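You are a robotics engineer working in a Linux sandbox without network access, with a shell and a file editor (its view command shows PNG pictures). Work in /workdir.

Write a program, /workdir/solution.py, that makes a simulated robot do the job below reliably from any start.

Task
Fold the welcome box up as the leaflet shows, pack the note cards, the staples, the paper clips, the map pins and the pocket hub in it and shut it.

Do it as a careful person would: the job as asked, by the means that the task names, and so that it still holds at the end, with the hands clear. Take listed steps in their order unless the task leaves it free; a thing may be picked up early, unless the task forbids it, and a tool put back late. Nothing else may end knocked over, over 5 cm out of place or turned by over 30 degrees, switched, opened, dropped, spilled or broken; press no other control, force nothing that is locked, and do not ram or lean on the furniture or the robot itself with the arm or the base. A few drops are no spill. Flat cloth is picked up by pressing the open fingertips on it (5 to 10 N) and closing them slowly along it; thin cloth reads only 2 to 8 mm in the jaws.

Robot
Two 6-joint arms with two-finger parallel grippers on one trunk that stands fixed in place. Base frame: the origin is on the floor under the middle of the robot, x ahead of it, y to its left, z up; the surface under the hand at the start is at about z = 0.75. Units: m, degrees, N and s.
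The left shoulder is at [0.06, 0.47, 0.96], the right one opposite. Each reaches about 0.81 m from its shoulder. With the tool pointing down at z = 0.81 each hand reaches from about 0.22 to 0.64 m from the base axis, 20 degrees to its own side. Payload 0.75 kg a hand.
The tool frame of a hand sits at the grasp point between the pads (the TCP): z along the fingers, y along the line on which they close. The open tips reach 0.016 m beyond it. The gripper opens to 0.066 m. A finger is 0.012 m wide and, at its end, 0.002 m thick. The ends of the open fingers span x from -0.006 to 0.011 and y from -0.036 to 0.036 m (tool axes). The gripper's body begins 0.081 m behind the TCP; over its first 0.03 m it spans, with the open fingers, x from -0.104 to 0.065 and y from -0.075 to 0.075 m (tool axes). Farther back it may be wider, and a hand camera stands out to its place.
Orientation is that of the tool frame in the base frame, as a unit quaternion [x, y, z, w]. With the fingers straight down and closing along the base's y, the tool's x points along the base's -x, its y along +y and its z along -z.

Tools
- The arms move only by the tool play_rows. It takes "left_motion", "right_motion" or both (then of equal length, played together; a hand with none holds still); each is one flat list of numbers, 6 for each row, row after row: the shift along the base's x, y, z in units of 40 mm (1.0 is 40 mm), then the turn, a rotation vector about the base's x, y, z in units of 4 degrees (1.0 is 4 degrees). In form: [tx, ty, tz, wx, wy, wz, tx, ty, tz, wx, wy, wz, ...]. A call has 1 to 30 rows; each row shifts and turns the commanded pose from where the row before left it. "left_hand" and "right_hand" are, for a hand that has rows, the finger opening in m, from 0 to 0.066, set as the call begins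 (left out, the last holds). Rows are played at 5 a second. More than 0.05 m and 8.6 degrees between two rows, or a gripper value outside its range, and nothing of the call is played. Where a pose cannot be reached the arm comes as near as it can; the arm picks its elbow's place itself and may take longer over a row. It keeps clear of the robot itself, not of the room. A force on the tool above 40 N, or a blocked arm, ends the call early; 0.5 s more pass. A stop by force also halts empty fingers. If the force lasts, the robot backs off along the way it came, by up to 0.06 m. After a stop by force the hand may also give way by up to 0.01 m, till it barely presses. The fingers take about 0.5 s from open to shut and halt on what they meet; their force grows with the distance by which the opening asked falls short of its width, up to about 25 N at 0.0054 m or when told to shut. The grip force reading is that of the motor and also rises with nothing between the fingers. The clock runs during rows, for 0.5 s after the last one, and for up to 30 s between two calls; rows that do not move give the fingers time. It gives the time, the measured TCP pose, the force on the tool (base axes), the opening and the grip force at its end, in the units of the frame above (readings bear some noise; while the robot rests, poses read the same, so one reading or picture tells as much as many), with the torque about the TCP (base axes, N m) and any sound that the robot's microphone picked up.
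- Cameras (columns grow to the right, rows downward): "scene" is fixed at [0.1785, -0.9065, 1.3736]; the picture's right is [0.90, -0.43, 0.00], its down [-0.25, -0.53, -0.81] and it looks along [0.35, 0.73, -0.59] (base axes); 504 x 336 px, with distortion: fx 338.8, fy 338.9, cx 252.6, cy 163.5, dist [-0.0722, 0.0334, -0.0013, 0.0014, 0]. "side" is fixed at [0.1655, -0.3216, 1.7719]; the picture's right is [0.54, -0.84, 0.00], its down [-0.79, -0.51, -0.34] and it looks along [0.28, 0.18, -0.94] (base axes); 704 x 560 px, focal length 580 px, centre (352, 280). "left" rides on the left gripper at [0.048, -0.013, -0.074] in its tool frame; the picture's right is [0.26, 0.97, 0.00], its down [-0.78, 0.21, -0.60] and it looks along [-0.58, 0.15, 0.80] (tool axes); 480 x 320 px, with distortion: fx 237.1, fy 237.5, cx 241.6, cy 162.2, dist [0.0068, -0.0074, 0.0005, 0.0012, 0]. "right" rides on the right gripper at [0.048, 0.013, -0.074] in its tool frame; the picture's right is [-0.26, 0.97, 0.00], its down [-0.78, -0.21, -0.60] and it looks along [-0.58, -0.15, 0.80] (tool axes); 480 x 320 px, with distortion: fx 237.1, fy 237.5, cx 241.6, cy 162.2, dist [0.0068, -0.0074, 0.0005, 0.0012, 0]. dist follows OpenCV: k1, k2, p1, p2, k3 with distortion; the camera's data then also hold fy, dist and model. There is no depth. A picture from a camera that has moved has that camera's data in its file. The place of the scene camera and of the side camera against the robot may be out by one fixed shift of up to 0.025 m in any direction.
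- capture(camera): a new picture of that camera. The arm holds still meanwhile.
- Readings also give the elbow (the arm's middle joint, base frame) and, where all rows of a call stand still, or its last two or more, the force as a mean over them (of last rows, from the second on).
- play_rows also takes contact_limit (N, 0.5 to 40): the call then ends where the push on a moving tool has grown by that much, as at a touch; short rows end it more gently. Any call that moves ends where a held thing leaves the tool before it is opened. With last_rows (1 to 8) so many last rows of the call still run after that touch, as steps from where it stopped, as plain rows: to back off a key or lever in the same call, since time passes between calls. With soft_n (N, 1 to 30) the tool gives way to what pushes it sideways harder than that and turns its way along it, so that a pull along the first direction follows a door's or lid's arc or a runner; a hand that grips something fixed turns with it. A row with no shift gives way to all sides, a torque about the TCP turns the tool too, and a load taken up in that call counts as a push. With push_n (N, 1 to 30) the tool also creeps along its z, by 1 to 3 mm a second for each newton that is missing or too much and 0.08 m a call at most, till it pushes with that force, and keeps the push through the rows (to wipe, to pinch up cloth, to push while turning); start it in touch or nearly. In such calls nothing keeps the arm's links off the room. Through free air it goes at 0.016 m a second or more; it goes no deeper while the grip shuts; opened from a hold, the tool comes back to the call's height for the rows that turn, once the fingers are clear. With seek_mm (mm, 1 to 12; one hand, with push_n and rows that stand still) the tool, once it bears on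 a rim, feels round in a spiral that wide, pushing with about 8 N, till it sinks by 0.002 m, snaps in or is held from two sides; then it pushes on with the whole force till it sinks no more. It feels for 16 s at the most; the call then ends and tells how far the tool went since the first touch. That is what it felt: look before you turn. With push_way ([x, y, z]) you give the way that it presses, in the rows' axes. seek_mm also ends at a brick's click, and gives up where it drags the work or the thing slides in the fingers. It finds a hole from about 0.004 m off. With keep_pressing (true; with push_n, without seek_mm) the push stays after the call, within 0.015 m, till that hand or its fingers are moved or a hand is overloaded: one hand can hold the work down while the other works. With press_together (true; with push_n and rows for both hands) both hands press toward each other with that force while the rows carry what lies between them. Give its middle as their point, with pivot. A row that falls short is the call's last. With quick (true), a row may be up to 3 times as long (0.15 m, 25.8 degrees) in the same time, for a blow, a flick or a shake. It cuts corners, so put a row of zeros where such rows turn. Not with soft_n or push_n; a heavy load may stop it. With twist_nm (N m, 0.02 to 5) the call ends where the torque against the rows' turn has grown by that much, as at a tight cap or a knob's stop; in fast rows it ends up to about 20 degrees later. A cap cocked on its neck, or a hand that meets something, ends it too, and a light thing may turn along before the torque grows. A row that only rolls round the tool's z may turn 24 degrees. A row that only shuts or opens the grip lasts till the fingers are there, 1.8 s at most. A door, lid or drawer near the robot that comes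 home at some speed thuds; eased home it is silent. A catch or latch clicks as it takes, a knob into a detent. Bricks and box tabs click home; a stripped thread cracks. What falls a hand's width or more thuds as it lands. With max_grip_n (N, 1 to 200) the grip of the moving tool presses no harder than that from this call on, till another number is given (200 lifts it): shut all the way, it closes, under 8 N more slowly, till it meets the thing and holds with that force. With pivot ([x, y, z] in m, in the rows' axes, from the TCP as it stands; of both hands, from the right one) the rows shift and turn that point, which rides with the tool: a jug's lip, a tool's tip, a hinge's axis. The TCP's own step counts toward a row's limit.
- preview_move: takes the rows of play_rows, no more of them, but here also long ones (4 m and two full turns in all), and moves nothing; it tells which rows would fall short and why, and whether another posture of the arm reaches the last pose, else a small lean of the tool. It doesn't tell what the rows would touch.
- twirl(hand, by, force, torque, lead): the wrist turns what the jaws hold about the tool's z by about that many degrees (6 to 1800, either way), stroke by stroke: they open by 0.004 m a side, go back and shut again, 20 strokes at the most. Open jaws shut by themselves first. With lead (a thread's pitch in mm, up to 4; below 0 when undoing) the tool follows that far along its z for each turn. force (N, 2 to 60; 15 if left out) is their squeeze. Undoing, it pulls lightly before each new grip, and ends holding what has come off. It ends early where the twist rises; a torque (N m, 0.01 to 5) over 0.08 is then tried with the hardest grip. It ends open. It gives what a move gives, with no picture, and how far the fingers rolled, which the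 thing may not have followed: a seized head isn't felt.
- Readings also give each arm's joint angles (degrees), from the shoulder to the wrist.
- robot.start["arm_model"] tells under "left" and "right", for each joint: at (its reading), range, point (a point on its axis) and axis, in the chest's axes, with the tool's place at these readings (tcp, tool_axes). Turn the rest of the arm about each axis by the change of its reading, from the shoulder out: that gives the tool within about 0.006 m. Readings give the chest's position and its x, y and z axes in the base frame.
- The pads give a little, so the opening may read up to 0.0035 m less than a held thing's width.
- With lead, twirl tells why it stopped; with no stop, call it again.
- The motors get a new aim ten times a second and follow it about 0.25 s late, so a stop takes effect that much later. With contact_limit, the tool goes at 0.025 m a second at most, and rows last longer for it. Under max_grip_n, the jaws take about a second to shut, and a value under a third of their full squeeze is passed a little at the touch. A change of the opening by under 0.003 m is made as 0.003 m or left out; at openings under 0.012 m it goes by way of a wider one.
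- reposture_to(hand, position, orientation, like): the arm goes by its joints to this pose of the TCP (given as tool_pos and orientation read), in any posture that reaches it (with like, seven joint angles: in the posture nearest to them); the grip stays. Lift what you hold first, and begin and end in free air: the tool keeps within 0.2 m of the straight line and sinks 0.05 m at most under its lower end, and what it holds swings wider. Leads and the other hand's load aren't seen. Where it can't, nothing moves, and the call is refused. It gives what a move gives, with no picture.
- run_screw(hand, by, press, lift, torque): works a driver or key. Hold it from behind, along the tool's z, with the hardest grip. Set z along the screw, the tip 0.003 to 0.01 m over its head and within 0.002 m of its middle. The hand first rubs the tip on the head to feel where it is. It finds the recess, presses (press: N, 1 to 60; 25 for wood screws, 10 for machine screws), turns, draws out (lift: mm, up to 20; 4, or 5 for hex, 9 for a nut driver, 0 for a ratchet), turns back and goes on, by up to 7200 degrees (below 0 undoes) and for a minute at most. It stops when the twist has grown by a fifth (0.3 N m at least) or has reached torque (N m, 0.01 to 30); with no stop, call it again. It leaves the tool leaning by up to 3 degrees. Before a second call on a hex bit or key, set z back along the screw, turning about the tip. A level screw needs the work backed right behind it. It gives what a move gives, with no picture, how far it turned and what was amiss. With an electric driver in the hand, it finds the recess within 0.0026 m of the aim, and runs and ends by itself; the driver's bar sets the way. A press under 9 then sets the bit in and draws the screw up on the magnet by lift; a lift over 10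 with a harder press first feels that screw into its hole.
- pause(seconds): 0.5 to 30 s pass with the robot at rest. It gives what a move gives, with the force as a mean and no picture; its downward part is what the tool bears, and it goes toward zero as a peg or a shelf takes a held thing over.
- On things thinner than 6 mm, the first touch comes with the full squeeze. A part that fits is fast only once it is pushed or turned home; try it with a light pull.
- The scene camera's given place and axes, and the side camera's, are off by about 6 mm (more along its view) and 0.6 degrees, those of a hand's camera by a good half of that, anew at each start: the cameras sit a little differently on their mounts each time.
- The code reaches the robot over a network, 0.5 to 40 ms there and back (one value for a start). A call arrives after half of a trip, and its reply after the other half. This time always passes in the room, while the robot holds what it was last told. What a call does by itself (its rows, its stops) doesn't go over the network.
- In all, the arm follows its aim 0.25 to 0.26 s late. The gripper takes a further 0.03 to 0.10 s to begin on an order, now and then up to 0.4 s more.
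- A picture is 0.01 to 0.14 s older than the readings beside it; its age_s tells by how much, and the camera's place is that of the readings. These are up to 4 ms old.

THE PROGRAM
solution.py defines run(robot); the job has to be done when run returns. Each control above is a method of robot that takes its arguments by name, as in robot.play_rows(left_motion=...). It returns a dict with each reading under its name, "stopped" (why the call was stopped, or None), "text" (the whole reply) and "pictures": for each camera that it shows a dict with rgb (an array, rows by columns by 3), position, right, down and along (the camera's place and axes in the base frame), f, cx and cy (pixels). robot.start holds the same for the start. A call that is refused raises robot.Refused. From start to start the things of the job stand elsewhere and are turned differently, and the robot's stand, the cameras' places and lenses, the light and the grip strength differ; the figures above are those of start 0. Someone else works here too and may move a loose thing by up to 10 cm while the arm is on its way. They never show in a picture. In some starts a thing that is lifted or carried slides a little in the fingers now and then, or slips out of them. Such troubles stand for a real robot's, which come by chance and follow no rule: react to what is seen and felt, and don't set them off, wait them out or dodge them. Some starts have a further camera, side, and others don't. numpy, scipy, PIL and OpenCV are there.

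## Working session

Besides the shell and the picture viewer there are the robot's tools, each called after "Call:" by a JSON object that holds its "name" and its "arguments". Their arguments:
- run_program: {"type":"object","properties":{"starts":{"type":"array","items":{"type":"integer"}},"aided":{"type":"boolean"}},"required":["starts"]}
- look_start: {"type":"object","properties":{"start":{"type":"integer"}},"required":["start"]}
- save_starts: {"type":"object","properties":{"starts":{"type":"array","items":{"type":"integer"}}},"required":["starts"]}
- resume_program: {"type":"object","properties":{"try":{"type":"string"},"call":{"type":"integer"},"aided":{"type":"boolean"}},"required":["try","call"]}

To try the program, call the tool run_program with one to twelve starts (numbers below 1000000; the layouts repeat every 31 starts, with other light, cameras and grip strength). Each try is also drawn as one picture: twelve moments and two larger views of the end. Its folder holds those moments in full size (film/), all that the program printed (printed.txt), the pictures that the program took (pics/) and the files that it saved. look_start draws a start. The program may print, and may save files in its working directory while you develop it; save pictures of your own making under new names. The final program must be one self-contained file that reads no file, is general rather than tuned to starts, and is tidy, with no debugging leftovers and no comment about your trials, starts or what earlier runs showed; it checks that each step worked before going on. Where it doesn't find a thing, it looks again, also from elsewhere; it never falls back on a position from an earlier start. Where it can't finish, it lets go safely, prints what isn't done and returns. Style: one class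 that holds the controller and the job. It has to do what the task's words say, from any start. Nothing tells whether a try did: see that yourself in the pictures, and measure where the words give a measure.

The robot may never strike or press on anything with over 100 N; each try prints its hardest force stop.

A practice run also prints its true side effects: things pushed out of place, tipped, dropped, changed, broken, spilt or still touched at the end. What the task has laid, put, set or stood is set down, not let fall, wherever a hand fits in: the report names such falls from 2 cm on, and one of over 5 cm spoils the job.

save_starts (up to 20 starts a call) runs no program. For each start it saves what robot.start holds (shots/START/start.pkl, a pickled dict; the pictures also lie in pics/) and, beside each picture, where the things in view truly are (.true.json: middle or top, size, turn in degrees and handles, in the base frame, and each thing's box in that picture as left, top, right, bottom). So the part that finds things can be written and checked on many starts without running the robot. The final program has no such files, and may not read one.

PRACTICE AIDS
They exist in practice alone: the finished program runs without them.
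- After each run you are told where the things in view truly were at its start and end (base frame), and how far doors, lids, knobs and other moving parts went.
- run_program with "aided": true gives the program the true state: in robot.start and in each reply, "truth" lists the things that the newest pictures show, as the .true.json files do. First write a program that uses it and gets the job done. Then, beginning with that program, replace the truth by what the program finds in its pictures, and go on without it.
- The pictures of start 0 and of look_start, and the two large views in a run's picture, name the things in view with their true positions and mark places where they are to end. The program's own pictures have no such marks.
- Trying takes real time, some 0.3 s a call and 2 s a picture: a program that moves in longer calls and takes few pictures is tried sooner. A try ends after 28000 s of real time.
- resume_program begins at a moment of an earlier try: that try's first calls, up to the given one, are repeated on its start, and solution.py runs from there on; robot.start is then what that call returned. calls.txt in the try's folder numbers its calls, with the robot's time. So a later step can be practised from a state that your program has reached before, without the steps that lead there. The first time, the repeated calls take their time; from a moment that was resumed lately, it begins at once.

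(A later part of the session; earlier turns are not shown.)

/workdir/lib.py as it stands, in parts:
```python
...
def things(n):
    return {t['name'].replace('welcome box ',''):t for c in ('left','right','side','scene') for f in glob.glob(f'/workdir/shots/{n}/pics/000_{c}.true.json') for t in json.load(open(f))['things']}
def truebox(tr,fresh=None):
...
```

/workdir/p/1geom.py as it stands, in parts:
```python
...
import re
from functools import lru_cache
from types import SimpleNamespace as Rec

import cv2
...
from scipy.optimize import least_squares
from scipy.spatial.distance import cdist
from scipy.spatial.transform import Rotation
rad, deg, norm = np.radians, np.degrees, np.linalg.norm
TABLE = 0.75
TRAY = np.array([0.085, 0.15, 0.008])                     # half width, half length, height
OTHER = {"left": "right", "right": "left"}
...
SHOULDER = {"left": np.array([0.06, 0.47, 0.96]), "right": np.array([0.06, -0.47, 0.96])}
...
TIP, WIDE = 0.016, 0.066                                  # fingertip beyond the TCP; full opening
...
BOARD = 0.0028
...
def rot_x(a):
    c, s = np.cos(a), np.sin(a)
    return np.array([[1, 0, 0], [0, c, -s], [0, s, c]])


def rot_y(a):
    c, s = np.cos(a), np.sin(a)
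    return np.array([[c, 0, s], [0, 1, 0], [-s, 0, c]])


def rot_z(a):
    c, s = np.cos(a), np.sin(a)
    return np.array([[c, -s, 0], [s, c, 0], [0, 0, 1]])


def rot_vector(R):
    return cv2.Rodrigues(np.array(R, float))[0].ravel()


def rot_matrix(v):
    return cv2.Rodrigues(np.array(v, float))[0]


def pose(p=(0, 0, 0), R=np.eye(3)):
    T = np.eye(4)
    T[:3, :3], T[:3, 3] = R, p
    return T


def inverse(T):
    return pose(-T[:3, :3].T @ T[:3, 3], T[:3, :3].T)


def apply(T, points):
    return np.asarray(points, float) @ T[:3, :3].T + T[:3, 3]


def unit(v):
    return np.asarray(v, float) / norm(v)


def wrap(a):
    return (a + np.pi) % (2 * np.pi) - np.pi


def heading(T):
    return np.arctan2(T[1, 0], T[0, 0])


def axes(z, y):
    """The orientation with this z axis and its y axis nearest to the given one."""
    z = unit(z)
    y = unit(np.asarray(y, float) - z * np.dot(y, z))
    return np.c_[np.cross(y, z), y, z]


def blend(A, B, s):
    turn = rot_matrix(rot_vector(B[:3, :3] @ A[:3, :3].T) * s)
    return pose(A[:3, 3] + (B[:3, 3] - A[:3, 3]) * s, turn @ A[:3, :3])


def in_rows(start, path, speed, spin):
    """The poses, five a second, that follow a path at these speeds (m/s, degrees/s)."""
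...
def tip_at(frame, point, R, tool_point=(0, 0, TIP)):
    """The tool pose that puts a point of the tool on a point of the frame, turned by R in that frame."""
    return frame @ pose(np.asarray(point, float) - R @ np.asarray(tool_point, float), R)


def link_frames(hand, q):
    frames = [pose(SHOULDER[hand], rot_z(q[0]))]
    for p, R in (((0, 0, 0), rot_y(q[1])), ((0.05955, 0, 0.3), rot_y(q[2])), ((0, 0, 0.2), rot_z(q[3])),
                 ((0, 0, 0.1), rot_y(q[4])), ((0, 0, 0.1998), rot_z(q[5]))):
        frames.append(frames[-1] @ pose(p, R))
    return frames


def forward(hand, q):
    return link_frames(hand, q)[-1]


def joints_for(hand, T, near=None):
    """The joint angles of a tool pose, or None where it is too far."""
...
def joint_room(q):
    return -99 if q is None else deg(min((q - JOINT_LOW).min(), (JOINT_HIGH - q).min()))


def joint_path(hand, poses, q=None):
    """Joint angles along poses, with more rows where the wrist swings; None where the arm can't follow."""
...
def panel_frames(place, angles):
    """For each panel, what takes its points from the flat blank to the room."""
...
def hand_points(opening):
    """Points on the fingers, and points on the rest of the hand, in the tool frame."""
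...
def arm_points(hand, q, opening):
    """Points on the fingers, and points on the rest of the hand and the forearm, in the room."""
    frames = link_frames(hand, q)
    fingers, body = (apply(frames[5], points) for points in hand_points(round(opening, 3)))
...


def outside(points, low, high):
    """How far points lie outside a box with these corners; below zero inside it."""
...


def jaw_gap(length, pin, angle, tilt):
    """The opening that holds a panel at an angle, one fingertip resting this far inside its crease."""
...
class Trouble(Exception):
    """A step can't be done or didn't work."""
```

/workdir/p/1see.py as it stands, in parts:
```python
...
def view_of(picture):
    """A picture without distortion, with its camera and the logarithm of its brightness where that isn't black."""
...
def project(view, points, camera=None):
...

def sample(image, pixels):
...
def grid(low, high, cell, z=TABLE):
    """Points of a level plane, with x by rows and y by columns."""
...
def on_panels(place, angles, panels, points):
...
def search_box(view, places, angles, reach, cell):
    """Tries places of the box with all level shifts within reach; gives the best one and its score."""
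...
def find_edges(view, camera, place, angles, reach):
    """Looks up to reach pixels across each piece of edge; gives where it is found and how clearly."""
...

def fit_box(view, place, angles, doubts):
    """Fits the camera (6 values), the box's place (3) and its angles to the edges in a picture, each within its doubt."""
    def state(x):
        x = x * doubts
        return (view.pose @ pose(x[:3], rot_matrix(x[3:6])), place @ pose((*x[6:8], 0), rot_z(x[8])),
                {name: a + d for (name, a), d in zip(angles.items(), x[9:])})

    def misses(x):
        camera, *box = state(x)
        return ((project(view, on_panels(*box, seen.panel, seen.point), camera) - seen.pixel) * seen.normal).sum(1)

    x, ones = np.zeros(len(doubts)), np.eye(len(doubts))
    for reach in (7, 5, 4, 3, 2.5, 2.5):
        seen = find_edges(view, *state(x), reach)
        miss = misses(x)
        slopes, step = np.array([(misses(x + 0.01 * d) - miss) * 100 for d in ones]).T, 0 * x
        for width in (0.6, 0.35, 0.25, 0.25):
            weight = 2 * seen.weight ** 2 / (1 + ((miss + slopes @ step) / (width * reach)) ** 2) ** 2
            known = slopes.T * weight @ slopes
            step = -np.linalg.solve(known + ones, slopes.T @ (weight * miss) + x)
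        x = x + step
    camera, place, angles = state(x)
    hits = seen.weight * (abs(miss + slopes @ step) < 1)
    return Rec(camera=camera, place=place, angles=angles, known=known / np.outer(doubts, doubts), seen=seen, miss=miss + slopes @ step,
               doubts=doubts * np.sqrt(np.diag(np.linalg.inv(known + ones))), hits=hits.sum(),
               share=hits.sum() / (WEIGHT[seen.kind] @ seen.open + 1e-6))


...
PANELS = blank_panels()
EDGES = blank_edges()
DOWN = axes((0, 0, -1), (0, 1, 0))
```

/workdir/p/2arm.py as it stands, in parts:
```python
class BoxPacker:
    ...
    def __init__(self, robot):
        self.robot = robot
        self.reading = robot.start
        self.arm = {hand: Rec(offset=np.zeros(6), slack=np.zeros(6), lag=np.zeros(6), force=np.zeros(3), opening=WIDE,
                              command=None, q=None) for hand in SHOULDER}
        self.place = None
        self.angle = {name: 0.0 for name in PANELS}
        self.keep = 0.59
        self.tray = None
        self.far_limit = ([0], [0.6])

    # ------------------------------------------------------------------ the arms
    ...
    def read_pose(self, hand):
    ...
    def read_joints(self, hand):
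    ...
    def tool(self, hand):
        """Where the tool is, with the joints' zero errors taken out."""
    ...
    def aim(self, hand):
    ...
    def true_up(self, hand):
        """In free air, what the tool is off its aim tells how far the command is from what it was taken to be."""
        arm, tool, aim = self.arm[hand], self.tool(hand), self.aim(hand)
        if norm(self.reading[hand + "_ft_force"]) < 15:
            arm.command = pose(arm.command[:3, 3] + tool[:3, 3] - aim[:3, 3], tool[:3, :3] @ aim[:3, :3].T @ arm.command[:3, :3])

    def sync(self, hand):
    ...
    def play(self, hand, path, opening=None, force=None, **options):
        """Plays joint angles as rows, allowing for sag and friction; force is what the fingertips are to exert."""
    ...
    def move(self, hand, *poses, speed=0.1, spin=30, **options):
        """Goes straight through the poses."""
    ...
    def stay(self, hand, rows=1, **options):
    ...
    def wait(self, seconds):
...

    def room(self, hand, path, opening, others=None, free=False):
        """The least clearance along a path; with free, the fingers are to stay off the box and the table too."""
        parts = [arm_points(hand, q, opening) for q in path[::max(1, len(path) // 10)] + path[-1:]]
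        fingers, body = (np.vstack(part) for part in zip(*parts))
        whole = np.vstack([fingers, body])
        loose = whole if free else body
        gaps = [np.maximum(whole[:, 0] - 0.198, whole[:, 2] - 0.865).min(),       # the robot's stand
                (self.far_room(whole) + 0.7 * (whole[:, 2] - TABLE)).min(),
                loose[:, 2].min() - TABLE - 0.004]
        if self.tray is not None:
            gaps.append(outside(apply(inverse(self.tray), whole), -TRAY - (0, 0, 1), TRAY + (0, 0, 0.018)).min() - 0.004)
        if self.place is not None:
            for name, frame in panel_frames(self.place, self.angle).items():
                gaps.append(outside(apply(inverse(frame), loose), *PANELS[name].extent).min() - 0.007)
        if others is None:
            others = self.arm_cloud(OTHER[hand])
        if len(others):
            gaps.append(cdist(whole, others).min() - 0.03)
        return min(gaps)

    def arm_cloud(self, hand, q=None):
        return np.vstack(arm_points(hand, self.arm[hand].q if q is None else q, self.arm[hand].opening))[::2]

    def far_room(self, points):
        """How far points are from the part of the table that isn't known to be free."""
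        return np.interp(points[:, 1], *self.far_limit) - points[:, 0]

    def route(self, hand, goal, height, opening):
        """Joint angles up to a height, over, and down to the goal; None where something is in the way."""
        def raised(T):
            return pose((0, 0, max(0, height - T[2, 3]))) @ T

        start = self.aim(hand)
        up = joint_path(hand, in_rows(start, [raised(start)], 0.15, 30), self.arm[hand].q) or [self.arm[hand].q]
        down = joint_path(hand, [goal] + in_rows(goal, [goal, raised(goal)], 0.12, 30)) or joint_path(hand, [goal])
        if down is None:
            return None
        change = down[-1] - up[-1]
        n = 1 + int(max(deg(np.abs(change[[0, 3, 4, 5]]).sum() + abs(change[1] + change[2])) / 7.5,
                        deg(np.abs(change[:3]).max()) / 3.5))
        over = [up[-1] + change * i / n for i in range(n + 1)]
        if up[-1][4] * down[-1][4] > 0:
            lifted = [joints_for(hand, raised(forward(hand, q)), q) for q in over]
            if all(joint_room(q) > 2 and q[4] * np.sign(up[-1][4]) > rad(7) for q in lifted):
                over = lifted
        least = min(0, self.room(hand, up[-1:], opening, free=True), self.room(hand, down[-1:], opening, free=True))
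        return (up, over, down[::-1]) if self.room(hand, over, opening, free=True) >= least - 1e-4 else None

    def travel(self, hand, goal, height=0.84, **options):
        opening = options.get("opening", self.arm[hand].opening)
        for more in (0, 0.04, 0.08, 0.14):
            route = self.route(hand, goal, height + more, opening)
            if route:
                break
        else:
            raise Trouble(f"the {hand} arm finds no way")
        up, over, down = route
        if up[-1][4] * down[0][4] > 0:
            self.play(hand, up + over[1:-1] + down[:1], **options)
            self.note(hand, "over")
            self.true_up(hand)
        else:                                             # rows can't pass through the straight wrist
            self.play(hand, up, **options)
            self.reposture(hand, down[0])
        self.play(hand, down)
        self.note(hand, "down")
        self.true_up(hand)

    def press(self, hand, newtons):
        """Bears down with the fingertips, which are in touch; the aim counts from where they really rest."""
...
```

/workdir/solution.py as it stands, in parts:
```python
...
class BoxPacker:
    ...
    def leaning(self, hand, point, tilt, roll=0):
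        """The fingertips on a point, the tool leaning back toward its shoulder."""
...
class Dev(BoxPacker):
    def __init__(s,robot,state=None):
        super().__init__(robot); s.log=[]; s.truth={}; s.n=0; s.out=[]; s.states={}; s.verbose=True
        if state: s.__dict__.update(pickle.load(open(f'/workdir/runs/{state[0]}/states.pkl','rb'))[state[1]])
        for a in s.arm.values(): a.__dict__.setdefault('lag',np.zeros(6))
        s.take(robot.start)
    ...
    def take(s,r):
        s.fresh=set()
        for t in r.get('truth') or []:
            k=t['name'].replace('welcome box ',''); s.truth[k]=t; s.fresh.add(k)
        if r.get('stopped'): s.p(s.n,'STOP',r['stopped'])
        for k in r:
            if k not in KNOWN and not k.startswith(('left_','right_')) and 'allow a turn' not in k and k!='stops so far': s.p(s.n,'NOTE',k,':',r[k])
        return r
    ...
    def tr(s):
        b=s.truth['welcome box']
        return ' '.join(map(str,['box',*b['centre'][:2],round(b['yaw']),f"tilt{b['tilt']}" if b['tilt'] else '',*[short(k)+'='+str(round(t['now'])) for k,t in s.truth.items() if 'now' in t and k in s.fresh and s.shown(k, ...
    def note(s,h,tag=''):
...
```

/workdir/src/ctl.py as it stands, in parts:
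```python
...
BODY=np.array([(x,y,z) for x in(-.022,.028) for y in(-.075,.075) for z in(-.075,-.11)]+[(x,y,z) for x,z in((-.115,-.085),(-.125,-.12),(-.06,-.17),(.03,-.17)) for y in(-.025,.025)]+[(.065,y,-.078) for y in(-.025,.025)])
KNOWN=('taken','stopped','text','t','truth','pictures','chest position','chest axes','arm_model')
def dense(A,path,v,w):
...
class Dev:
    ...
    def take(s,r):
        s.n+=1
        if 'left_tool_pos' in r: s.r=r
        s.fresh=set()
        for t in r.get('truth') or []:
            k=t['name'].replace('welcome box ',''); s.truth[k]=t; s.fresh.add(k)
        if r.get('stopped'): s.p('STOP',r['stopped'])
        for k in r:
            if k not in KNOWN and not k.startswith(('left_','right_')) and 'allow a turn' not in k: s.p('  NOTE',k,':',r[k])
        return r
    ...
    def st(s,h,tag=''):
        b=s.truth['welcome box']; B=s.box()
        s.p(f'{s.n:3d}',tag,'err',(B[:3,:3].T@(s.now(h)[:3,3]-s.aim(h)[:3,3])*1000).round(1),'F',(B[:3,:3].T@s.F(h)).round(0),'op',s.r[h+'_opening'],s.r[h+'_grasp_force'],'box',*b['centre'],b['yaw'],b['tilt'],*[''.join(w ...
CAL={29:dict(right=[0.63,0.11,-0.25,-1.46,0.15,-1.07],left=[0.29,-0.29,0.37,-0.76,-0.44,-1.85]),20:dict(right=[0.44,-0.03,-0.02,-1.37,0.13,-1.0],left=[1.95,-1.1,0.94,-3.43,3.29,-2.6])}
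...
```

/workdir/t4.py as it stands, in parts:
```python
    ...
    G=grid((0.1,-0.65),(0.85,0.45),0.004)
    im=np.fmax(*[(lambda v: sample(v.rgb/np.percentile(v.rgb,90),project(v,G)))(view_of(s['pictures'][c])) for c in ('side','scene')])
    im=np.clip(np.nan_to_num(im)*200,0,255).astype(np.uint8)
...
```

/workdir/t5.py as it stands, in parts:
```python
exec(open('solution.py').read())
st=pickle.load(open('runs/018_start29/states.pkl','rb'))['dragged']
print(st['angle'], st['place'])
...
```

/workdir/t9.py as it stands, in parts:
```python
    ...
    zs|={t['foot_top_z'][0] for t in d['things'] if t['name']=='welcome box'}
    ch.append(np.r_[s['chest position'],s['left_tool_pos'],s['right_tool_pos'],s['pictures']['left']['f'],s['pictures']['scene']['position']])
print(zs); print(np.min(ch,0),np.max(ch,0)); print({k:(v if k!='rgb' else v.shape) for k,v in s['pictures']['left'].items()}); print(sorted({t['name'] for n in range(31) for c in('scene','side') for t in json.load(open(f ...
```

View /workdir/v/a.png

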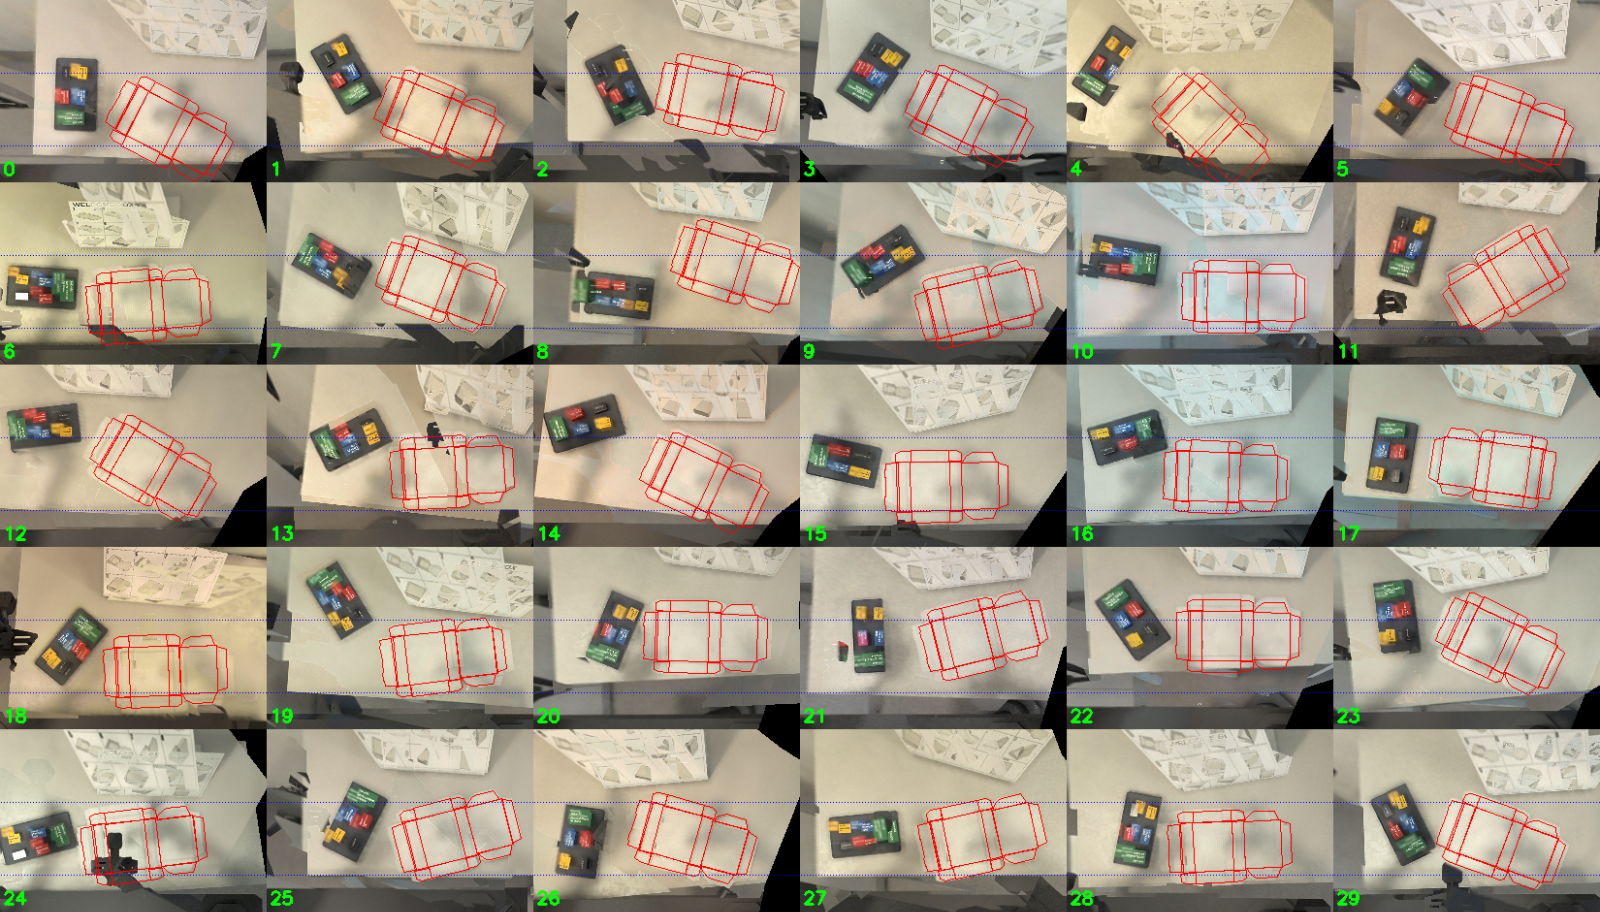

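```bash
cd /workdir; cp p/4job.py src/job5.py; cp p/2arm.py src/arm5.py
python3 - <<'E'
s=open('/workdir/p/2arm.py').read()
s=s.replace('''        self.arm = {hand: Rec(offset=np.zeros(6), slack=np.zeros(6), lag=np.zeros(6), force=np.zeros(3), opening=WIDE,
                              command=None, q=None) for hand in SHOULDER}''','''        self.arm = {hand: Rec(offset=np.zeros(6), eye=np.eye(4), slack=np.zeros(6), lag=np.zeros(6), force=np.zeros(3),
                              opening=WIDE, command=None, q=self.read_joints(hand)) for hand in SHOULDER}''')
s=s.replace('''        self.far_limit = ([0], [0.6])
''','''        self.near_limit = ([0], [0.2])
        self.far_limit = ([0], [0.55])
''')
a=s.index('    def room(self'); b=s.index('    def route(')
s=s[:a]+'''    def room(self, hand, path, opening, others=None, free=False):
        """The least clearance along a path; with free, the fingers are to stay off the box and the table too."""
        parts = [arm_points(hand, q, opening) for q in path[::max(1, len(path) // 10)] + path[-1:]]
        fingers, body = (np.vstack(part) for part in zip(*parts))
        whole = np.vstack([fingers, body])
        loose = whole if free else body
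        gaps = [self.furniture_room(whole), loose[:, 2].min() - TABLE - 0.002,
                np.maximum(self.table_room(fingers) - 0.005, 3 * (fingers[:, 2] - TABLE - 0.006)).min()]
        if self.place is not None:
            for name, frame in panel_frames(self.place, self.angle).items():
                gaps.append(outside(apply(inverse(frame), loose), *PANELS[name].extent).min() - 0.005)
        if others is None:
            others = self.cloud(OTHER[hand], [self.arm[OTHER[hand]].q], self.arm[OTHER[hand]].opening)
        if len(others):
            gaps.append(cKDTree(others).query(whole, distance_upper_bound=0.1)[0].min() - 0.04)
        return min(gaps)

    @staticmethod
    def cloud(hand, path, opening):
        return np.vstack([np.vstack(arm_points(hand, q, opening)) for q in path[::max(1, len(path) // 6)] + path[-1:]])

    def furniture_room(self, points):
        """How far points stay from the robot's stand, the tray, and what stands at the back of the table."""
        x, y, z = points.T
        gaps = [np.maximum(x - 0.198, z - 0.865), np.interp(y, *self.far_limit) - x + 0.7 * (z - TABLE)]
        if self.tray is not None:
            gaps.append(outside(apply(inverse(self.tray), points), -TRAY - (0, 0, 1), TRAY + (0, 0, 0.018)) - 0.004)
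        return np.min(gaps)

    def table_room(self, points):
        return points[:, 0] - np.interp(points[:, 1], *self.near_limit)

'''+s[b:]
s=s.replace('''            self.note(hand, "over")\n''','').replace('''        self.note(hand, "down")\n''','')
s=s.replace('''        self.play(hand, down)
        self.true_up(hand)
''','''        if np.abs(down[-1] - down[0]).max() > 1e-3:
            self.play(hand, down)
            self.true_up(hand)

    def park(self, hand):
        goal = leaning(hand, SHOULDER[hand] * (1, 0.9, 1) + (0.27, 0, 0), 10)
        if norm(goal - self.aim(hand)) > 0.02:
            self.travel(hand, goal, 0.9)

    def best(self, ways, poses_of, opening, others=()):
        """The way whose poses its arm follows most easily and with the most room; None if there is none."""
        rated = []
        for way in ways:
            poses = poses_of(way)
            if any(joints_for(way.hand, T) is None for T in (poses[0], poses[len(poses) // 2], poses[-1])):
                continue
            way.path = joint_path(way.hand, in_rows(poses[0], poses, 0.2, 40))
            room = -1 if way.path is None else self.room(way.hand, way.path, opening, others)
            if room > -0.006:
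                q = deg(way.path)
                way.score = (2000 * min(0, room - 0.006) + min(0, min(map(joint_room, way.path)) - 15)
                             + 0.5 * min(0, q[:, 4].min() - 20) + 0.3 * min(0, q[:, 2].min() - 55)
                             - 0.02 * np.abs(np.diff(q, axis=0)).sum() - 0.01 * abs(q[0, 5]) - getattr(way, "cost", 0))
                rated.append(way)
        return max(rated, key=lambda way: way.score, default=None)
''')
open('/workdir/p/2arm.py','w').write(s)
s=open('/workdir/p/1geom.py').read()
s=s.replace("from scipy.spatial.distance import cdist","from scipy.spatial import cKDTree")
s=s.replace('''def link_frames(''','''def leaning(hand, point, tilt, roll=0, lean=0):
    """The fingertips on a point, the tool tilted back toward its shoulder."""
    out = point - SHOULDER[hand]
    return tip_at(pose(), point, rot_z(np.arctan2(out[1], out[0])) @ rot_y(-rad(tilt)) @ rot_x(rad(lean)) @ DOWN @ rot_z(rad(roll)))


def link_frames(''')
open('/workdir/p/1geom.py','w').write(s)
E
cat > p/3see.py <<'E'

    # ------------------------------------------------------------------ seeing

    def snap(self, camera):
        """A new picture; one from a hand gets its true place, and the fingers are blanked out."""
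        view = view_of(self.call("capture", camera=camera)["pictures"][camera])
        if camera in self.arm:
            view.hand, view.q, view.read = camera, self.read_joints(camera), view.pose
            points = hand_points(round(self.opening(camera), 3))[0]
            for side in (1, -1):
                finger = apply(self.read_pose(camera), points[(side * points[:, 1] >= 0) & (points[:, 2] > -0.06)])
                cv2.fillConvexPoly(view.shade, cv2.convexHull(np.int32(project(view, finger))), np.nan)
            view.pose = self.true_camera(view)
        return view

    def true_camera(self, view):
        arm = self.arm[view.hand]
        return forward(view.hand, view.q + arm.offset) @ inverse(forward(view.hand, view.q)) @ view.read @ arm.eye

    def viewpoints(self, hand, target, distances, leans=(0,)):
        """Joint angles at which the hand's camera sees a point of the room past the fingers."""
        found = []
        for distance, tilt, lean, roll in product(distances, (-15, 5, 25, 45), leans, range(-150, 151, 30)):
            q = joints_for(hand, leaning(hand, target, tilt, roll, lean) @ pose((0, 0, TIP - distance)) @ inverse(SIGHT))
            if joint_room(q) > 15 and q[4] > rad(20) and self.room(hand, [q], WIDE, free=True) > 0.025:
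                found.append(q)
        return found

    def survey(self):
        """Finds the blank, and learns from pictures of it how far the joints and the hands' cameras are off."""
        for attempt in range(3):
            for hand in SHOULDER:
                self.park(hand)
            scene = self.snap("side" if attempt == 1 and "side" in self.robot.start["pictures"] else "scene")
            places = [pose((0.45, 0, TABLE), rot_z(rad(a))) for a in range(0, 360, 2)]
            self.place = search_box(scene, places, self.angle, np.array([0.2, 0.45]), 0.004)[0]
            views = [view for hand in SHOULDER for view in self.circle_blank(hand)]
            if self.calibrate(views):
                rough = search_box(scene, [self.place], self.angle, 0.06, 0.004)[0]
                scene.pose = self.place @ inverse(rough) @ scene.pose
                scene.pose = fit_box(scene, self.place, self.angle, doubts_of(0.01, 0.5, 0, 0)).camera
                return self.map_table(views + [scene])
        raise Trouble("the blank isn't to be found")

    def circle_blank(self, hand):
        """Pictures of the flat blank from postures far apart, each with where it was taken from against the blank."""
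        options, views = np.array(self.viewpoints(hand, apply(self.place, (0, 0.03, 0)), (0.26, 0.38), (-25, 0, 25))), []
        chosen = list(options[:1])
        while 0 < len(chosen) < 8:
            chosen.append(max(options, key=lambda q: norm((q - chosen) * (1, 1, 1, 1, 1, 0.6), axis=1).min()))
        for q in sorted(chosen, key=lambda q: q[5]):
            self.travel(hand, forward(hand, q), opening=WIDE)
            view = self.snap(hand)
            places = [self.place @ pose((0, 0, z), rot_matrix(rad(turn)))
                      for z, *turn in product((0, -0.012, 0.012), (0, -3, 3), (0, -3, 3), range(-6, 7, 2))]
            view.pose = self.place @ inverse(search_box(view, places, self.angle, 0.08, 0.003)[0]) @ view.pose
            fit = fit_box(view, self.place, self.angle, doubts_of(0.02, 3.5, 0, 0))
            if fit.hits > 35 and fit.share > 0.3:
                spread = np.linalg.inv(fit.known[:6, :6]) + np.diag(doubts_of(0.0004, 0.06, 0, 0)[:6] ** 2)
                view.from_blank, view.trust = inverse(self.place) @ fit.camera, np.linalg.cholesky(np.linalg.inv(spread))
                views.append(view)
        self.park(hand)
        return views

    def calibrate(self, views):
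        """Fits the joints' zero errors, the cameras' seats and the blank's place; tells whether the pictures agree."""
        def misses(x):
            self.place = rough @ pose((*0.03 * x[:2], 0), rot_z(0.03 * x[2]))
            for arm, own in zip(self.arm.values(), x[3:].reshape(2, 12)):
                arm.offset, arm.eye = 0.025 * own[:6], pose(0.003 * own[6:9], rot_matrix(0.006 * own[9:]))
            errors = [inverse(self.place @ view.from_blank) @ self.true_camera(view) for view in views]
            return np.array([np.r_[E[:3, 3], rot_vector(E[:3, :3])] @ view.trust for E, view in zip(errors, views)])

        rough = self.place
        while all(sum(view.hand == hand for view in views) >= 5 for hand in SHOULDER):
            off = norm(misses(least_squares(lambda x: np.r_[misses(x).ravel(), x], np.zeros(27), method="lm").x), axis=1)
            self.p("cal", off.round(1))
            if off.max() < 7:
                for view in views:
                    view.pose = self.true_camera(view)
                return True
            del views[off.argmax()]
        misses(np.zeros(27))
        return False

    def map_table(self, views):
        """Finds the table's near edge and the tray: what is dark from everywhere isn't the table's top."""
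        cell, low = 0.004, np.array([0.1, -0.7])
        points = grid(low, (0.85, 0.7), cell)
        around = apply(self.place, grid((-0.13, -0.16), (0.13, 0.3), 0.01, 0))
        light = np.fmax.reduce([sample(view.rgb.min(2), project(view, points))
                                / np.nanpercentile(sample(view.rgb.min(2), project(view, around)), 85) for view in views])
        top, ys = np.float32(light > 0.55), np.linspace(-0.5, 0.3, 80)

        def rise(line):
            rows, columns = (np.polyval(line, ys) - low[0]) / cell, (ys - low[1]) / cell
            return np.nansum(sample(top, np.dstack([columns, rows + 2])) - sample(top, np.dstack([columns, rows - 2])))

        self.near_limit = ys, np.polyval(max(product(np.arange(-0.3, 0.3, 0.01), np.arange(0.12, 0.42, cell)), key=rise), ys)
        dark = np.float32(light < 0.55) * (points[..., 0] > np.interp(points[..., 1], *self.near_limit))
        spots, window = [], grid((-0.2, -0.2), (0.201, 0.201), cell, 0)
        for turn in rad(range(0, 180, 2)):
            gap = outside(window @ rot_z(turn), -TRAY, TRAY)
            match = cv2.filter2D(dark, -1, np.float32(gap < 0) - 2 * np.float32(abs(gap - 0.01) < 0.01))
            spots.append((match.max(), pose(points.reshape(-1, 3)[match.argmax()], rot_z(turn))))
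        self.tray = max(spots, key=lambda spot: spot[0])[1]
        self.light = light

        # The table is known to be free as far back as the blank and the tray lie.
        blank = apply(self.place, grid((-0.149, -0.16), (0.15, 0.3), 0.0149, 0)).reshape(-1, 3)
        taken = np.vstack([blank, apply(self.tray, grid(-TRAY[:2] - 0.03, TRAY[:2] + 0.03, 0.01, 0)).reshape(-1, 3)])
        self.far_limit = ys, [np.max(taken[:, 0] + 0.02 - 0.6 * abs(taken[:, 1] - y), initial=max(0.54, x + 0.31)) for y, x in zip(*self.near_limit)]

    def track(self, view, names, reach):
        """Fits the box to a picture; the named panels may be far from their expected angles."""
        places = [self.place @ pose(R=rot_z(a)) for a in np.arange(-6 * reach, 6.01 * reach, 0.025)]
        place, angles = search_box(view, places, self.angle, reach, 0.002)[0], dict(self.angle)
        loose = [0.2 if angle == 0 else 2 for angle in angles.values()]
        for name in names:
            def clarity(angle):
                seen = find_edges(view, view.pose, place, {**angles, name: angle}, 2.5)
                return seen.weight.sum() - 0.04 * abs(angle - self.angle[name])

            angles[name] = max(np.arange(max(-3, angles[name] - 60), min(125, angles[name] + 35), 2.5), key=clarity)
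            loose[list(angles).index(name)] = 8
        fit = fit_box(view, place, angles, doubts_of(0.0006, 0.1, 0.005, 2, loose))
        fit.sure = (fit.share > 0.33 and fit.hits > 20 and fit.doubts[6:8].max() < 0.0015
                    and all(doubt < 3.5 for doubt in fit.doubts[9:]))
        return fit

    def look(self, hand, *names):
        """Finds the box again, and how the named panels stand; where a picture leaves doubt, from elsewhere too."""
        frames = panel_frames(self.place, self.angle)
        target = np.mean([apply(frames[name], np.mean(PANELS[name].extent, 0)) for name in ("floor", *names, *names)], 0)
        tried = []
        for distance, reach in ((0.27, 0.03), (0.27, 0.06), (0.38, 0.13), (0.33, 0.13), (0.27, 0.13)):
            options = [q for q in self.viewpoints(hand, target, (distance, distance + 0.06)) if all(norm(q - old) > 0.8 for old in tried)]
            if options:
                tried.append(min(options, key=lambda q: norm(q - self.arm[hand].q) + 5 * norm((forward(hand, q) @ SIGHT)[:2, 3] - target[:2])))
                self.travel(hand, forward(hand, tried[-1]), opening=WIDE, max_grip_n=200)
                fit = self.track(self.snap(hand), names, reach)
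                if fit.sure:
                    self.place = fit.place
                    self.angle = {name: angle if self.angle[name] or name in names else 0.0 for name, angle in fit.angles.items()}
                    return
        raise Trouble("the box can't be made out")
E
python3 - <<'E'
s=open('/workdir/p/1see.py').read()
s=s.replace('''def fit_box(''','''def doubts_of(camera_shift, camera_turn, box_shift, box_turn, angles=0):
    """How far each value of a fit may be off, from metres and degrees."""
    return 1e-6 + np.r_[[camera_shift] * 3, [rad(camera_turn)] * 3, box_shift, box_shift, rad(box_turn), np.broadcast_to(angles, len(PANELS))]


def fit_box(''')
s+="SIGHT = pose((0.048, 0, -0.074), rot_y(rad(-18)))         # the middle of what a hand's camera sees past the fingers\n"
open('/workdir/p/1see.py','w').write(s)
s=open('/workdir/p/1geom.py').read()
s=s.replace("from functools import lru_cache\n","from functools import lru_cache\nfrom itertools import product\n")
open('/workdir/p/1geom.py','w').write(s)
E
cat > p/4job.py <<'E'

    # ------------------------------------------------------------------ moving and holding the box

    def crease(self, name, along=0.0, turned=False):
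        """The frame on a panel's crease, fixed to its parent or turned with it: x outward, z toward the box's inside."""
        panel = PANELS[name]
        return panel_frames(self.place, self.angle)[name if turned else panel.parent] @ panel.crease @ pose((0, along, 0))

    def arrange(self, plan):
        """Slides the box to the nearest place where the plan finds a good way, and gives that way."""
        for slack in (0, 8, 16):
            here, found = self.place, (-np.inf, None)
            for cost, place in self.places():
                if GOOD - slack - cost <= found[0]:
                    break
                self.place = place
                way = plan()
                self.place = here
                if way and min(way.score, GOOD - slack) - cost > found[0] and (place is here or self.shift_way(place)):
                    found = min(way.score, GOOD - slack) - cost, place, way
            if found[1] is here:
                return found[2]
            if found[1] is None:
                break
            self.shift_box(found[1])
        raise Trouble("there is no place where the hands get at the box")

    def places(self):
        """The places that the box can be slid to, cheapest first; while it is flat it can't be turned."""
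        here, rim = self.place, on_panels(pose(), self.angle, EDGES.panel[::3], EDGES.middle[::3])
        corners = np.c_[PANELS["floor"].outline, np.zeros(4)]

        def room(place):
            return min(self.furniture_room(apply(place, rim)) - 0.01, self.table_room(apply(place, corners)).min() + 0.02)

        yield 0, here
        least = min(0, room(here)) - 0.003
        moves = np.array(list(product(np.arange(-0.24, 0.25, 0.02), np.arange(-0.39, 0.4, 0.03), rad(range(-176, 177, 8)) if self.handles() else [0])))
        costs = 3 + norm(moves * (40, 40, 6), axis=1)
        for cost, (x, y, turn) in zip(np.sort(costs), moves[np.argsort(costs)]):
            place = pose((x, y, 0)) @ here @ pose(R=rot_z(turn))
            if room(place) >= least + 0.003 and all(room(blend(here, place, s)) > least for s in np.linspace(0.1, 0.9, 7)):
                yield cost + 1000 * max(0, -room(place)), place

    def handles(self):
        return [name for name in ("left side", "right side") if self.angle[name] > 75]

    def shift_way(self, goal):
        """To take a standing side near its top, or else to press on the floor, and to slide the box to a place."""
        if self.handles():
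            grips = [tip_at(self.crease(name, 0, True), (0.022, 0, 0), axes((-1, lean, 0), (0, 0, side)))
                     for name, side, lean in product(self.handles(), (1, -1), (0, -0.5, 0.5))]
            ways = [Rec(hand=hand, grip=grip, cost=20 + 20 * grip[2, 2]) for hand, grip in product(SHOULDER, grips)]
        else:
            ways = [Rec(hand=hand, grip=leaning(hand, apply(self.place, (0, 0.01, BOARD + 0.0001 * tilt)), tilt), cost=0.1 * tilt)
                    for hand, tilt in product(SHOULDER, (0, 20, 35))]
        for way in ways:
            way.poses = [blend(self.place, goal, s) @ inverse(self.place) @ way.grip for s in np.linspace(0, 1, 9)]
        return self.best(ways, lambda way: way.poses, 0.03)

    def shift_box(self, goal):
        way = self.shift_way(goal)
        hand = way.hand
        self.travel(hand, pose((0, 0, 0.04)) @ way.grip, opening=0.03 if self.handles() else WIDE, max_grip_n=200)
        self.move(hand, way.grip, speed=0.05)
        if self.handles():
            self.stay(hand, opening=0)
            self.move(hand, *way.poses[1:], speed=0.07, spin=18)
            self.stay(hand, opening=0.024)
        else:
            self.press(hand, 10)
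            self.move(hand, *way.poses[1:], speed=0.05, force=3.3 * unit(goal[:3, 3] - self.place[:3, 3]) - (0, 0, 10))
            self.stay(hand, 2, force=(0, 0, -10))
        self.place = goal
        self.let_go(hand, 0.045)
        self.look(hand)

    def anchored(self, way, opening, points, tilts=(10, 30, 42, 54)):
        """Adds to a way how the other hand can hold the box down meanwhile, at one of these points of it."""
        if way:
            hand = OTHER[way.hand]
            holds = [Rec(hand=hand, down=leaning(hand, apply(self.place, point) + (0, 0, 0.0055 * np.sin(rad(tilt))), tilt), cost=0.05 * tilt + i)
                     for (i, point), tilt in product(enumerate(points), tilts)]
            way.hold = self.best(holds, lambda hold: [pose((0, 0, 0.03)) @ hold.down, hold.down], 0.02, self.cloud(way.hand, way.path, opening))
            if way.hold:
                way.score = min(way.score, way.hold.score)
                return way

    def hold_down(self, hold, newtons):
        self.travel(hold.hand, pose((0, 0, 0.02)) @ hold.down, opening=0.02, max_grip_n=200)
        self.move(hold.hand, hold.down, speed=0.04)
        self.press(hold.hand, newtons)

    def let_go(self, hand, height=0.08):
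        """Takes the load off the fingertips without dragging them, and lifts them."""
        start = self.aim(hand)
        inward = unit((SHOULDER[hand] - start[:3, 3]) * (1, 1, 0))
        for lift in ((0, 0, height), (0, 0, height) + 0.3 * height * inward, (0, 0, 0.025), (0, 0, 0.012)):
            poses = [pose((0, 0, z)) @ start for z in (0.0005, 0.001, 0.0015, 0.002, 0.003, 0.006, 0.012) if self.arm[hand].force.any()]
            if joint_path(hand, in_rows(start, poses + [pose(lift) @ start], 0.1, 30), self.arm[hand].q):
                break
        self.move(hand, *poses, pose(lift) @ start, force=(0, 0, 0))

    # ------------------------------------------------------------------ folding

    def stance(self, way, pin, opening, tilt, z=0.0):
        """One fingertip on the card beside a crease, the other out over the panel, tilted toward the first."""
        z += BOARD / 2 + 0.0015 * np.sin(rad(tilt))
        R, tip = axes((0, 0, -1), (way.side, 0, 0)), (0, -way.side * opening / 2, TIP)
        T = tip_at(way.frame, (-pin, 0, z), rot_y(-rad(tilt)) @ R, tip)
        for _ in range(3 if way.planar and tilt > 0 else 0):
            out = way.frame[:3, :3].T @ (T[:3, 3] - SHOULDER[way.hand])
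            lean = np.arctan(out[1] / out[0] * np.sin(rad(tilt)))
            T = tip_at(way.frame, (-pin, 0, z + 0.0055 * abs(np.sin(lean))), rot_y(-rad(tilt)) @ rot_x(lean) @ R, tip)
        return T

    def pinch_way(self, name, tilt=50):
        frame, ways = self.crease(name), []
        for hand, side, planar in product(SHOULDER, (1, -1), (False, True)):
            out = frame[:3, :3].T @ (frame[:3, 3] - SHOULDER[hand])
            if not planar or abs(out[1]) < 0.4 * out[0]:
                ways.append(Rec(hand=hand, frame=frame, side=side, planar=planar, tilt=tilt, cost=2 * planar))
        return self.best(ways, lambda way: [self.stance(way, 0.015, WIDE, 0, 0.06), self.stance(way, 0.015, WIDE, -3)]
                         + [self.stance(way, 0.028, 0.045, t) for t in np.linspace(0, tilt, 6)], 0.05)

    def fold(self, name, least, goal):
        """Rolls a panel over, stroke by stroke, till it stays at the least angle or beyond."""
        length = apply(inverse(PANELS[name].crease), np.c_[PANELS[name].outline, PANELS[name].outline[:, 0]])[:, 0].max()
        hold = goal / self.keep
        for _ in range(8):
            if self.angle[name] >= least:
                return
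            way = self.arrange(lambda: self.pinch_way(name))
            held = self.stroke(way, max(0, self.angle[name]), length + 0.047 * (name == "wall top"), hold)
            self.angle[name] = max(self.angle[name], min(self.keep * held, held - 16))
            self.look(way.hand, name)
            self.p(name, f"hold {hold:.0f} held {held:.0f} set {self.angle[name]:.1f} score {way.score:.0f}")
            if self.angle[name] > 0.85 * goal:
                hold = min(168, hold + (goal - self.angle[name]) / self.keep * (held > hold - 8))
        raise Trouble(f"the {name} doesn't stay up")

    def stroke(self, way, angle, length, goal):
        """One finger pins the card inside the crease; the other takes the panel by its edge and rolls it over."""
        hand, slides, reach = way.hand, angle > 52, length * np.cos(rad(angle))
        pin = min(0.035 if slides else 0.019, WIDE - reach - 0.002)
        span = min(WIDE, pin + max(0, reach) + 0.007)
        lean = -deg((BOARD + 0.0007) / span) if angle < 5 else 0

        def stance(opening, tilt, z=0.0):
            return self.stance(way, pin, opening, tilt, z)

        self.travel(hand, stance(span, lean, 0.012 + length * np.sin(rad(angle))), 0.8, opening=span, max_grip_n=200)
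        self.move(hand, stance(span, lean, 0.004), speed=0.06)
        self.move(hand, stance(span, lean), speed=0.02)
        self.press(hand, 22)
        asked = least = jaw_gap(length, pin, goal, way.tilt) - 0.001
        if not slides:
            asked = max(least, jaw_gap(length, pin, angle, 0) - 0.02)
            self.move(hand, stance(jaw_gap(length, pin, angle, 0), lean), speed=0.007, opening=asked, max_grip_n=10)
        self.note(hand, f"closed pin {pin:.3f}")
        for tilts in np.array_split(np.linspace(0, way.tilt, 21), 4):
            span, grip = self.opening(hand), {}
            if slides:
                asked = max(least, jaw_gap(length, pin, np.interp(tilts[-1], (0, way.tilt), (angle + 12, goal)), tilts[-1]) - 0.0025)
                grip = dict(opening=asked, max_grip_n=18)
            spans = np.linspace(span, asked + 0.002 if slides else span - 0.002, len(tilts))
            self.move(hand, *map(stance, spans, tilts), force=(0, 0, -21) - way.frame[:3, 0] * tilts[-1] / 20, **grip)
            self.note(hand, f"tilt {tilts[-1]:.0f} asked {asked:.3f}")
        self.wait(7)
        held = max((a for a in range(175) if jaw_gap(length, pin, a, way.tilt) > self.opening(hand) - 0.001), default=way.tilt)
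        span = min(WIDE, self.opening(hand) + 0.008)
        self.move(hand, *[stance(span, way.tilt)] * 2, opening=span, max_grip_n=200, force=(0, 0, -12))
        self.move(hand, *[stance(WIDE, t) for t in np.linspace(way.tilt, 0, 9)[1:]], opening=WIDE, spin=40)
        self.let_go(hand, 0.055)
        return held

    def ear_way(self, name, goal):
        """To take an ear from above and turn it, while the other hand holds the flat end of the box down."""
        frame = self.crease(name)
        up, x = np.sign(frame[2, 1]), np.sign(PANELS[name].crease[0, 3])
        ways = [Rec(hand=hand, cost=0.2 * lean, grip=tip_at(pose(), (0.038 + 0.0006 * lean, up * 0.002, 0), axes((np.tan(rad(lean)), -up, 0), (0, 0, side))))
                for hand, side, lean in product(SHOULDER, (1, -1), (0, 20) if "front" in name else (0,))]
        points = [(-0.08 * x, -0.165, BOARD), (0, -0.165, BOARD), (0.08 * x, -0.165, BOARD), (-0.06 * x, 0.2, BOARD), (-0.06 * x, 0.26, BOARD)]
        for way in ways:
            way.held = lambda a, z=0.0, grip=way.grip: pose((0, 0, z)) @ frame @ pose(R=rot_y(-rad(a))) @ grip
        ways = [self.anchored(self.best([way], lambda way: [way.held(a) for a in np.linspace(self.angle[name], goal, 8)], 0), 0, points)
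                for way in ways]
        return max(filter(None, ways), key=lambda way: way.score, default=None)

    def fold_ear(self, name, low, high):
        """Turns an ear past its place, or back from it, till it rests between these angles."""
        goal, over = (low + high) / 2, 0
        for _ in range(5):
            angle = self.angle[name]
            if low <= angle <= high:
                return
            turn = min(168, (goal + over) / self.keep) if angle < low else goal - 15
            way = self.arrange(lambda: self.ear_way(name, turn))
            hand = way.hand
            self.travel(hand, way.held(angle, 0.035), 0.83, opening=0.022, max_grip_n=200)
            self.hold_down(way.hold, 14)
            self.move(hand, way.held(angle), speed=0.06)
            self.stay(hand, opening=0)
            self.move(hand, *[way.held(a, 0.002) for a in np.linspace(angle, turn, 22)], spin=41)
            self.wait(8)
            self.note(hand, "turned")
            self.move(hand, *[way.held(a, 0.002) for a in np.linspace(turn, goal, 9)[1:]], spin=41)
            self.stay(hand, opening=0.018)
            self.move(hand, way.held(goal, 0.04))
            self.let_go(way.hold.hand)
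            self.angle[name] = goal
            self.look(hand, name)
            self.p(name, f"turn {turn:.0f} set {self.angle[name]:.1f} score {way.score:.0f}")
            over += np.clip(goal - self.angle[name], 0, 6)
        raise Trouble(f"the {name} doesn't stay turned in")
E
cat > p/dev.py <<'E'


import pickle, copy, time, traceback
np.set_printoptions(precision=4,suppress=True,linewidth=200)
KNOWN=('taken','stopped','text','t','truth','pictures','chest position','chest axes','arm_model')
def short(k): return ''.join(w[0] for w in k.split())
class Dev(BoxPacker):
    def __init__(s,robot,state=None):
        super().__init__(robot); s.log=[]; s.truth={}; s.n=0; s.out=[]; s.states={}; s.last={}
        if state: s.__dict__.update(pickle.load(open(f'/workdir/runs/{state[0]}/states.pkl','rb'))[state[1]])
        s.verbose=False; s.rescue=True; s.take(robot.start)
    def p(s,*a): s.out.append(' '.join(str(x) for x in a))
    def mark(s,name=None):
        s.states[s.n]=copy.deepcopy({k:v for k,v in s.__dict__.items() if k not in('robot','reading','log','out','states','light')})
        if name: s.p('MARK',name,s.n,'t',s.reading['t'])
    def call(s,control,**a):
        s.n+=1; r=s.take(super().call(control,**a))
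        if control=='capture':
            c=a['camera']; s.log.append(dict(cam=c,tag=str(s.n),pic=r['pictures'][c],r={k:v for k,v in s.reading.items() if k not in('pictures','truth','text')},truth=dict(s.truth),fresh=s.fresh))
        return r
    def take(s,r):
        s.fresh=set()
        for t in r.get('truth') or []:
            k=t['name'].replace('welcome box ',''); s.truth[k]=t; s.fresh.add(k)
        if r.get('stopped'): s.p(s.n,'STOP',r['stopped'][:110])
        for k in r:
            if k not in KNOWN and not k.startswith(('left_','right_')) and 'allow a turn' not in k and k!='stops so far': s.p(s.n,'NOTE',k[:60],':',str(r[k])[:90])
        return r
    def cap(s,c): s.call('capture',camera=c)
    def truebox(s):
        tr=s.truth; a=[(0,0)];b=[tr['welcome box']['centre'][:2]]
        for k,p in PANELS.items():
            if p.parent=='floor' and k in s.fresh: a.append(p.crease[:2,3]);b.append(tr[k]['pivot'][:2])
        a=np.array(a)@[1,1j];b=np.array(b)@[1,1j]
        yaw=np.angle(((b-b.mean())*np.conj(a-a.mean())).sum()+0.01*np.exp(1j*rad(tr['welcome box']['yaw']))); c=b.mean()-a.mean()*np.exp(1j*yaw)
        return pose([c.real,c.imag,0.75],rot_z(yaw))
    def perr(s,A,B=None):
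        B=s.truebox() if B is None else B
        return ' '.join(f'{v:.1f}' for v in (*(A[:2,3]-B[:2,3])*1000,deg(wrap(2*(heading(A)-heading(B))))/2))
    def shown(s,k,t):
        new=abs(s.last.get(k,0)-t['now'])>1.2
        if new: s.last[k]=t['now']
        return new
    def tr(s):
        if 'welcome box' not in s.fresh: return ''
        b=s.truth['welcome box']
        return ' '.join(map(str,['@',*b['centre'][:2],round(b['yaw'])%360,f"tilt{b['tilt']}" if b['tilt'] else '',*[short(k)+'='+str(round(t['now'])) for k,t in s.truth.items() if 'now' in t and k in s.fresh and s.shown(k,t)]]))
    def note(s,h,tag=''):
        if not s.verbose: return
        if isinstance(s.verbose,str): s.cap(OTHER[h] if s.verbose=='other' else s.verbose)
        B=s.place[:3,:3]; s.mark()
        s.p(f'{s.n:3d}',tag,'e',*(B.T@(s.tool(h)[:3,3]-s.aim(h)[:3,3])*1000).round().astype(int),'F',*(B.T@s.reading[h+'_ft_force']).round().astype(int),'op',round(s.opening(h)*1000,1),round(s.reading[h+'_grasp_force']),s.tr())
    def track(s,view,names,reach):
        s.log[-1]['track']=dict(pose=view.pose,mask=np.packbits(np.isnan(view.shade)),names=names,reach=reach,place=s.place,angle=dict(s.angle))
        f=super().track(view,names,reach)
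        if 'welcome box' in s.fresh:
            bad={k:round(f.angles[k]-s.truth[k]['now']) for k in PANELS if k in s.fresh and abs(f.angles[k]-s.truth[k]['now'])>2.5}
            s.p(s.n,'look',view.hand[0],'' if f.sure else 'UNSURE',f'{f.hits:.0f} {f.share:.2f} err',s.perr(f.place),*[f'{short(k)}{v:+d}' for k,v in bad.items()],s.tr())
            if s.rescue and f.sure and (any(abs(v)>8 for v in bad.values()) or norm(f.place[:2,3]-s.truebox()[:2,3])>0.008):
                s.p('RESCUE'); f.place=s.truebox(); f.angles.update({k:s.truth[k]['now'] for k in bad}); s.angle.update({k:s.truth[k]['now'] for k in bad})
        else: s.p(s.n,'look',view.hand[0],f.sure,f'{f.hits:.0f} {f.share:.2f}',*[f'{short(k)}={f.angles[k]:.0f}' for k in names])
        return f
    def look(s,*a,**k):
        super().look(*a,**k); s.mark()
    def shift_box(s,goal):
        s.p('shift to',goal[:2,3].round(3),round(deg(heading(goal)))%360); super().shift_box(goal)
    def survey(s):
        super().survey(); cv2.imwrite('light.png',np.uint8(np.clip(np.nan_to_num(s.light),0,1.2)*200)[::-1,::-1])
        for h,a in s.arm.items(): s.p(h,deg(a.offset).round(1),(a.eye[:3,3]*1000).round(1))
        if s.truth:
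            s.fresh=set(s.truth); t=s.truth.get('goods tray')
            s.p('box err',s.perr(s.place),s.tr(),'tray err',t and s.perr(s.tray,pose(t['centre'],rot_z(rad(t['yaw'])))),'edge',s.near_limit[1][[0,-1]].round(3))
        s.mark('surveyed')
def run(robot):
    t0=time.time(); d=Dev(robot,STATE)
    try: job(d)
    except Exception: d.p(traceback.format_exc()[-600:])
    d.p('real',round(time.time()-t0),'cpu',round(time.process_time()),'sim',d.reading['t'],'calls',d.n)
    pickle.dump(d.log,open('log.pkl','wb')); pickle.dump(d.states,open('states.pkl','wb')); open('out.txt','w').write('\n'.join(d.out)+'\n')
E
cat > p/x.py <<'E'
STATE=None
def job(d):
    for h in SHOULDER: d.sync(h)
    d.survey()
    for n in ('right side','left side'): d.fold(n,88,90)
    d.mark('sides')
E
./mk
```

```text
(no output)
```

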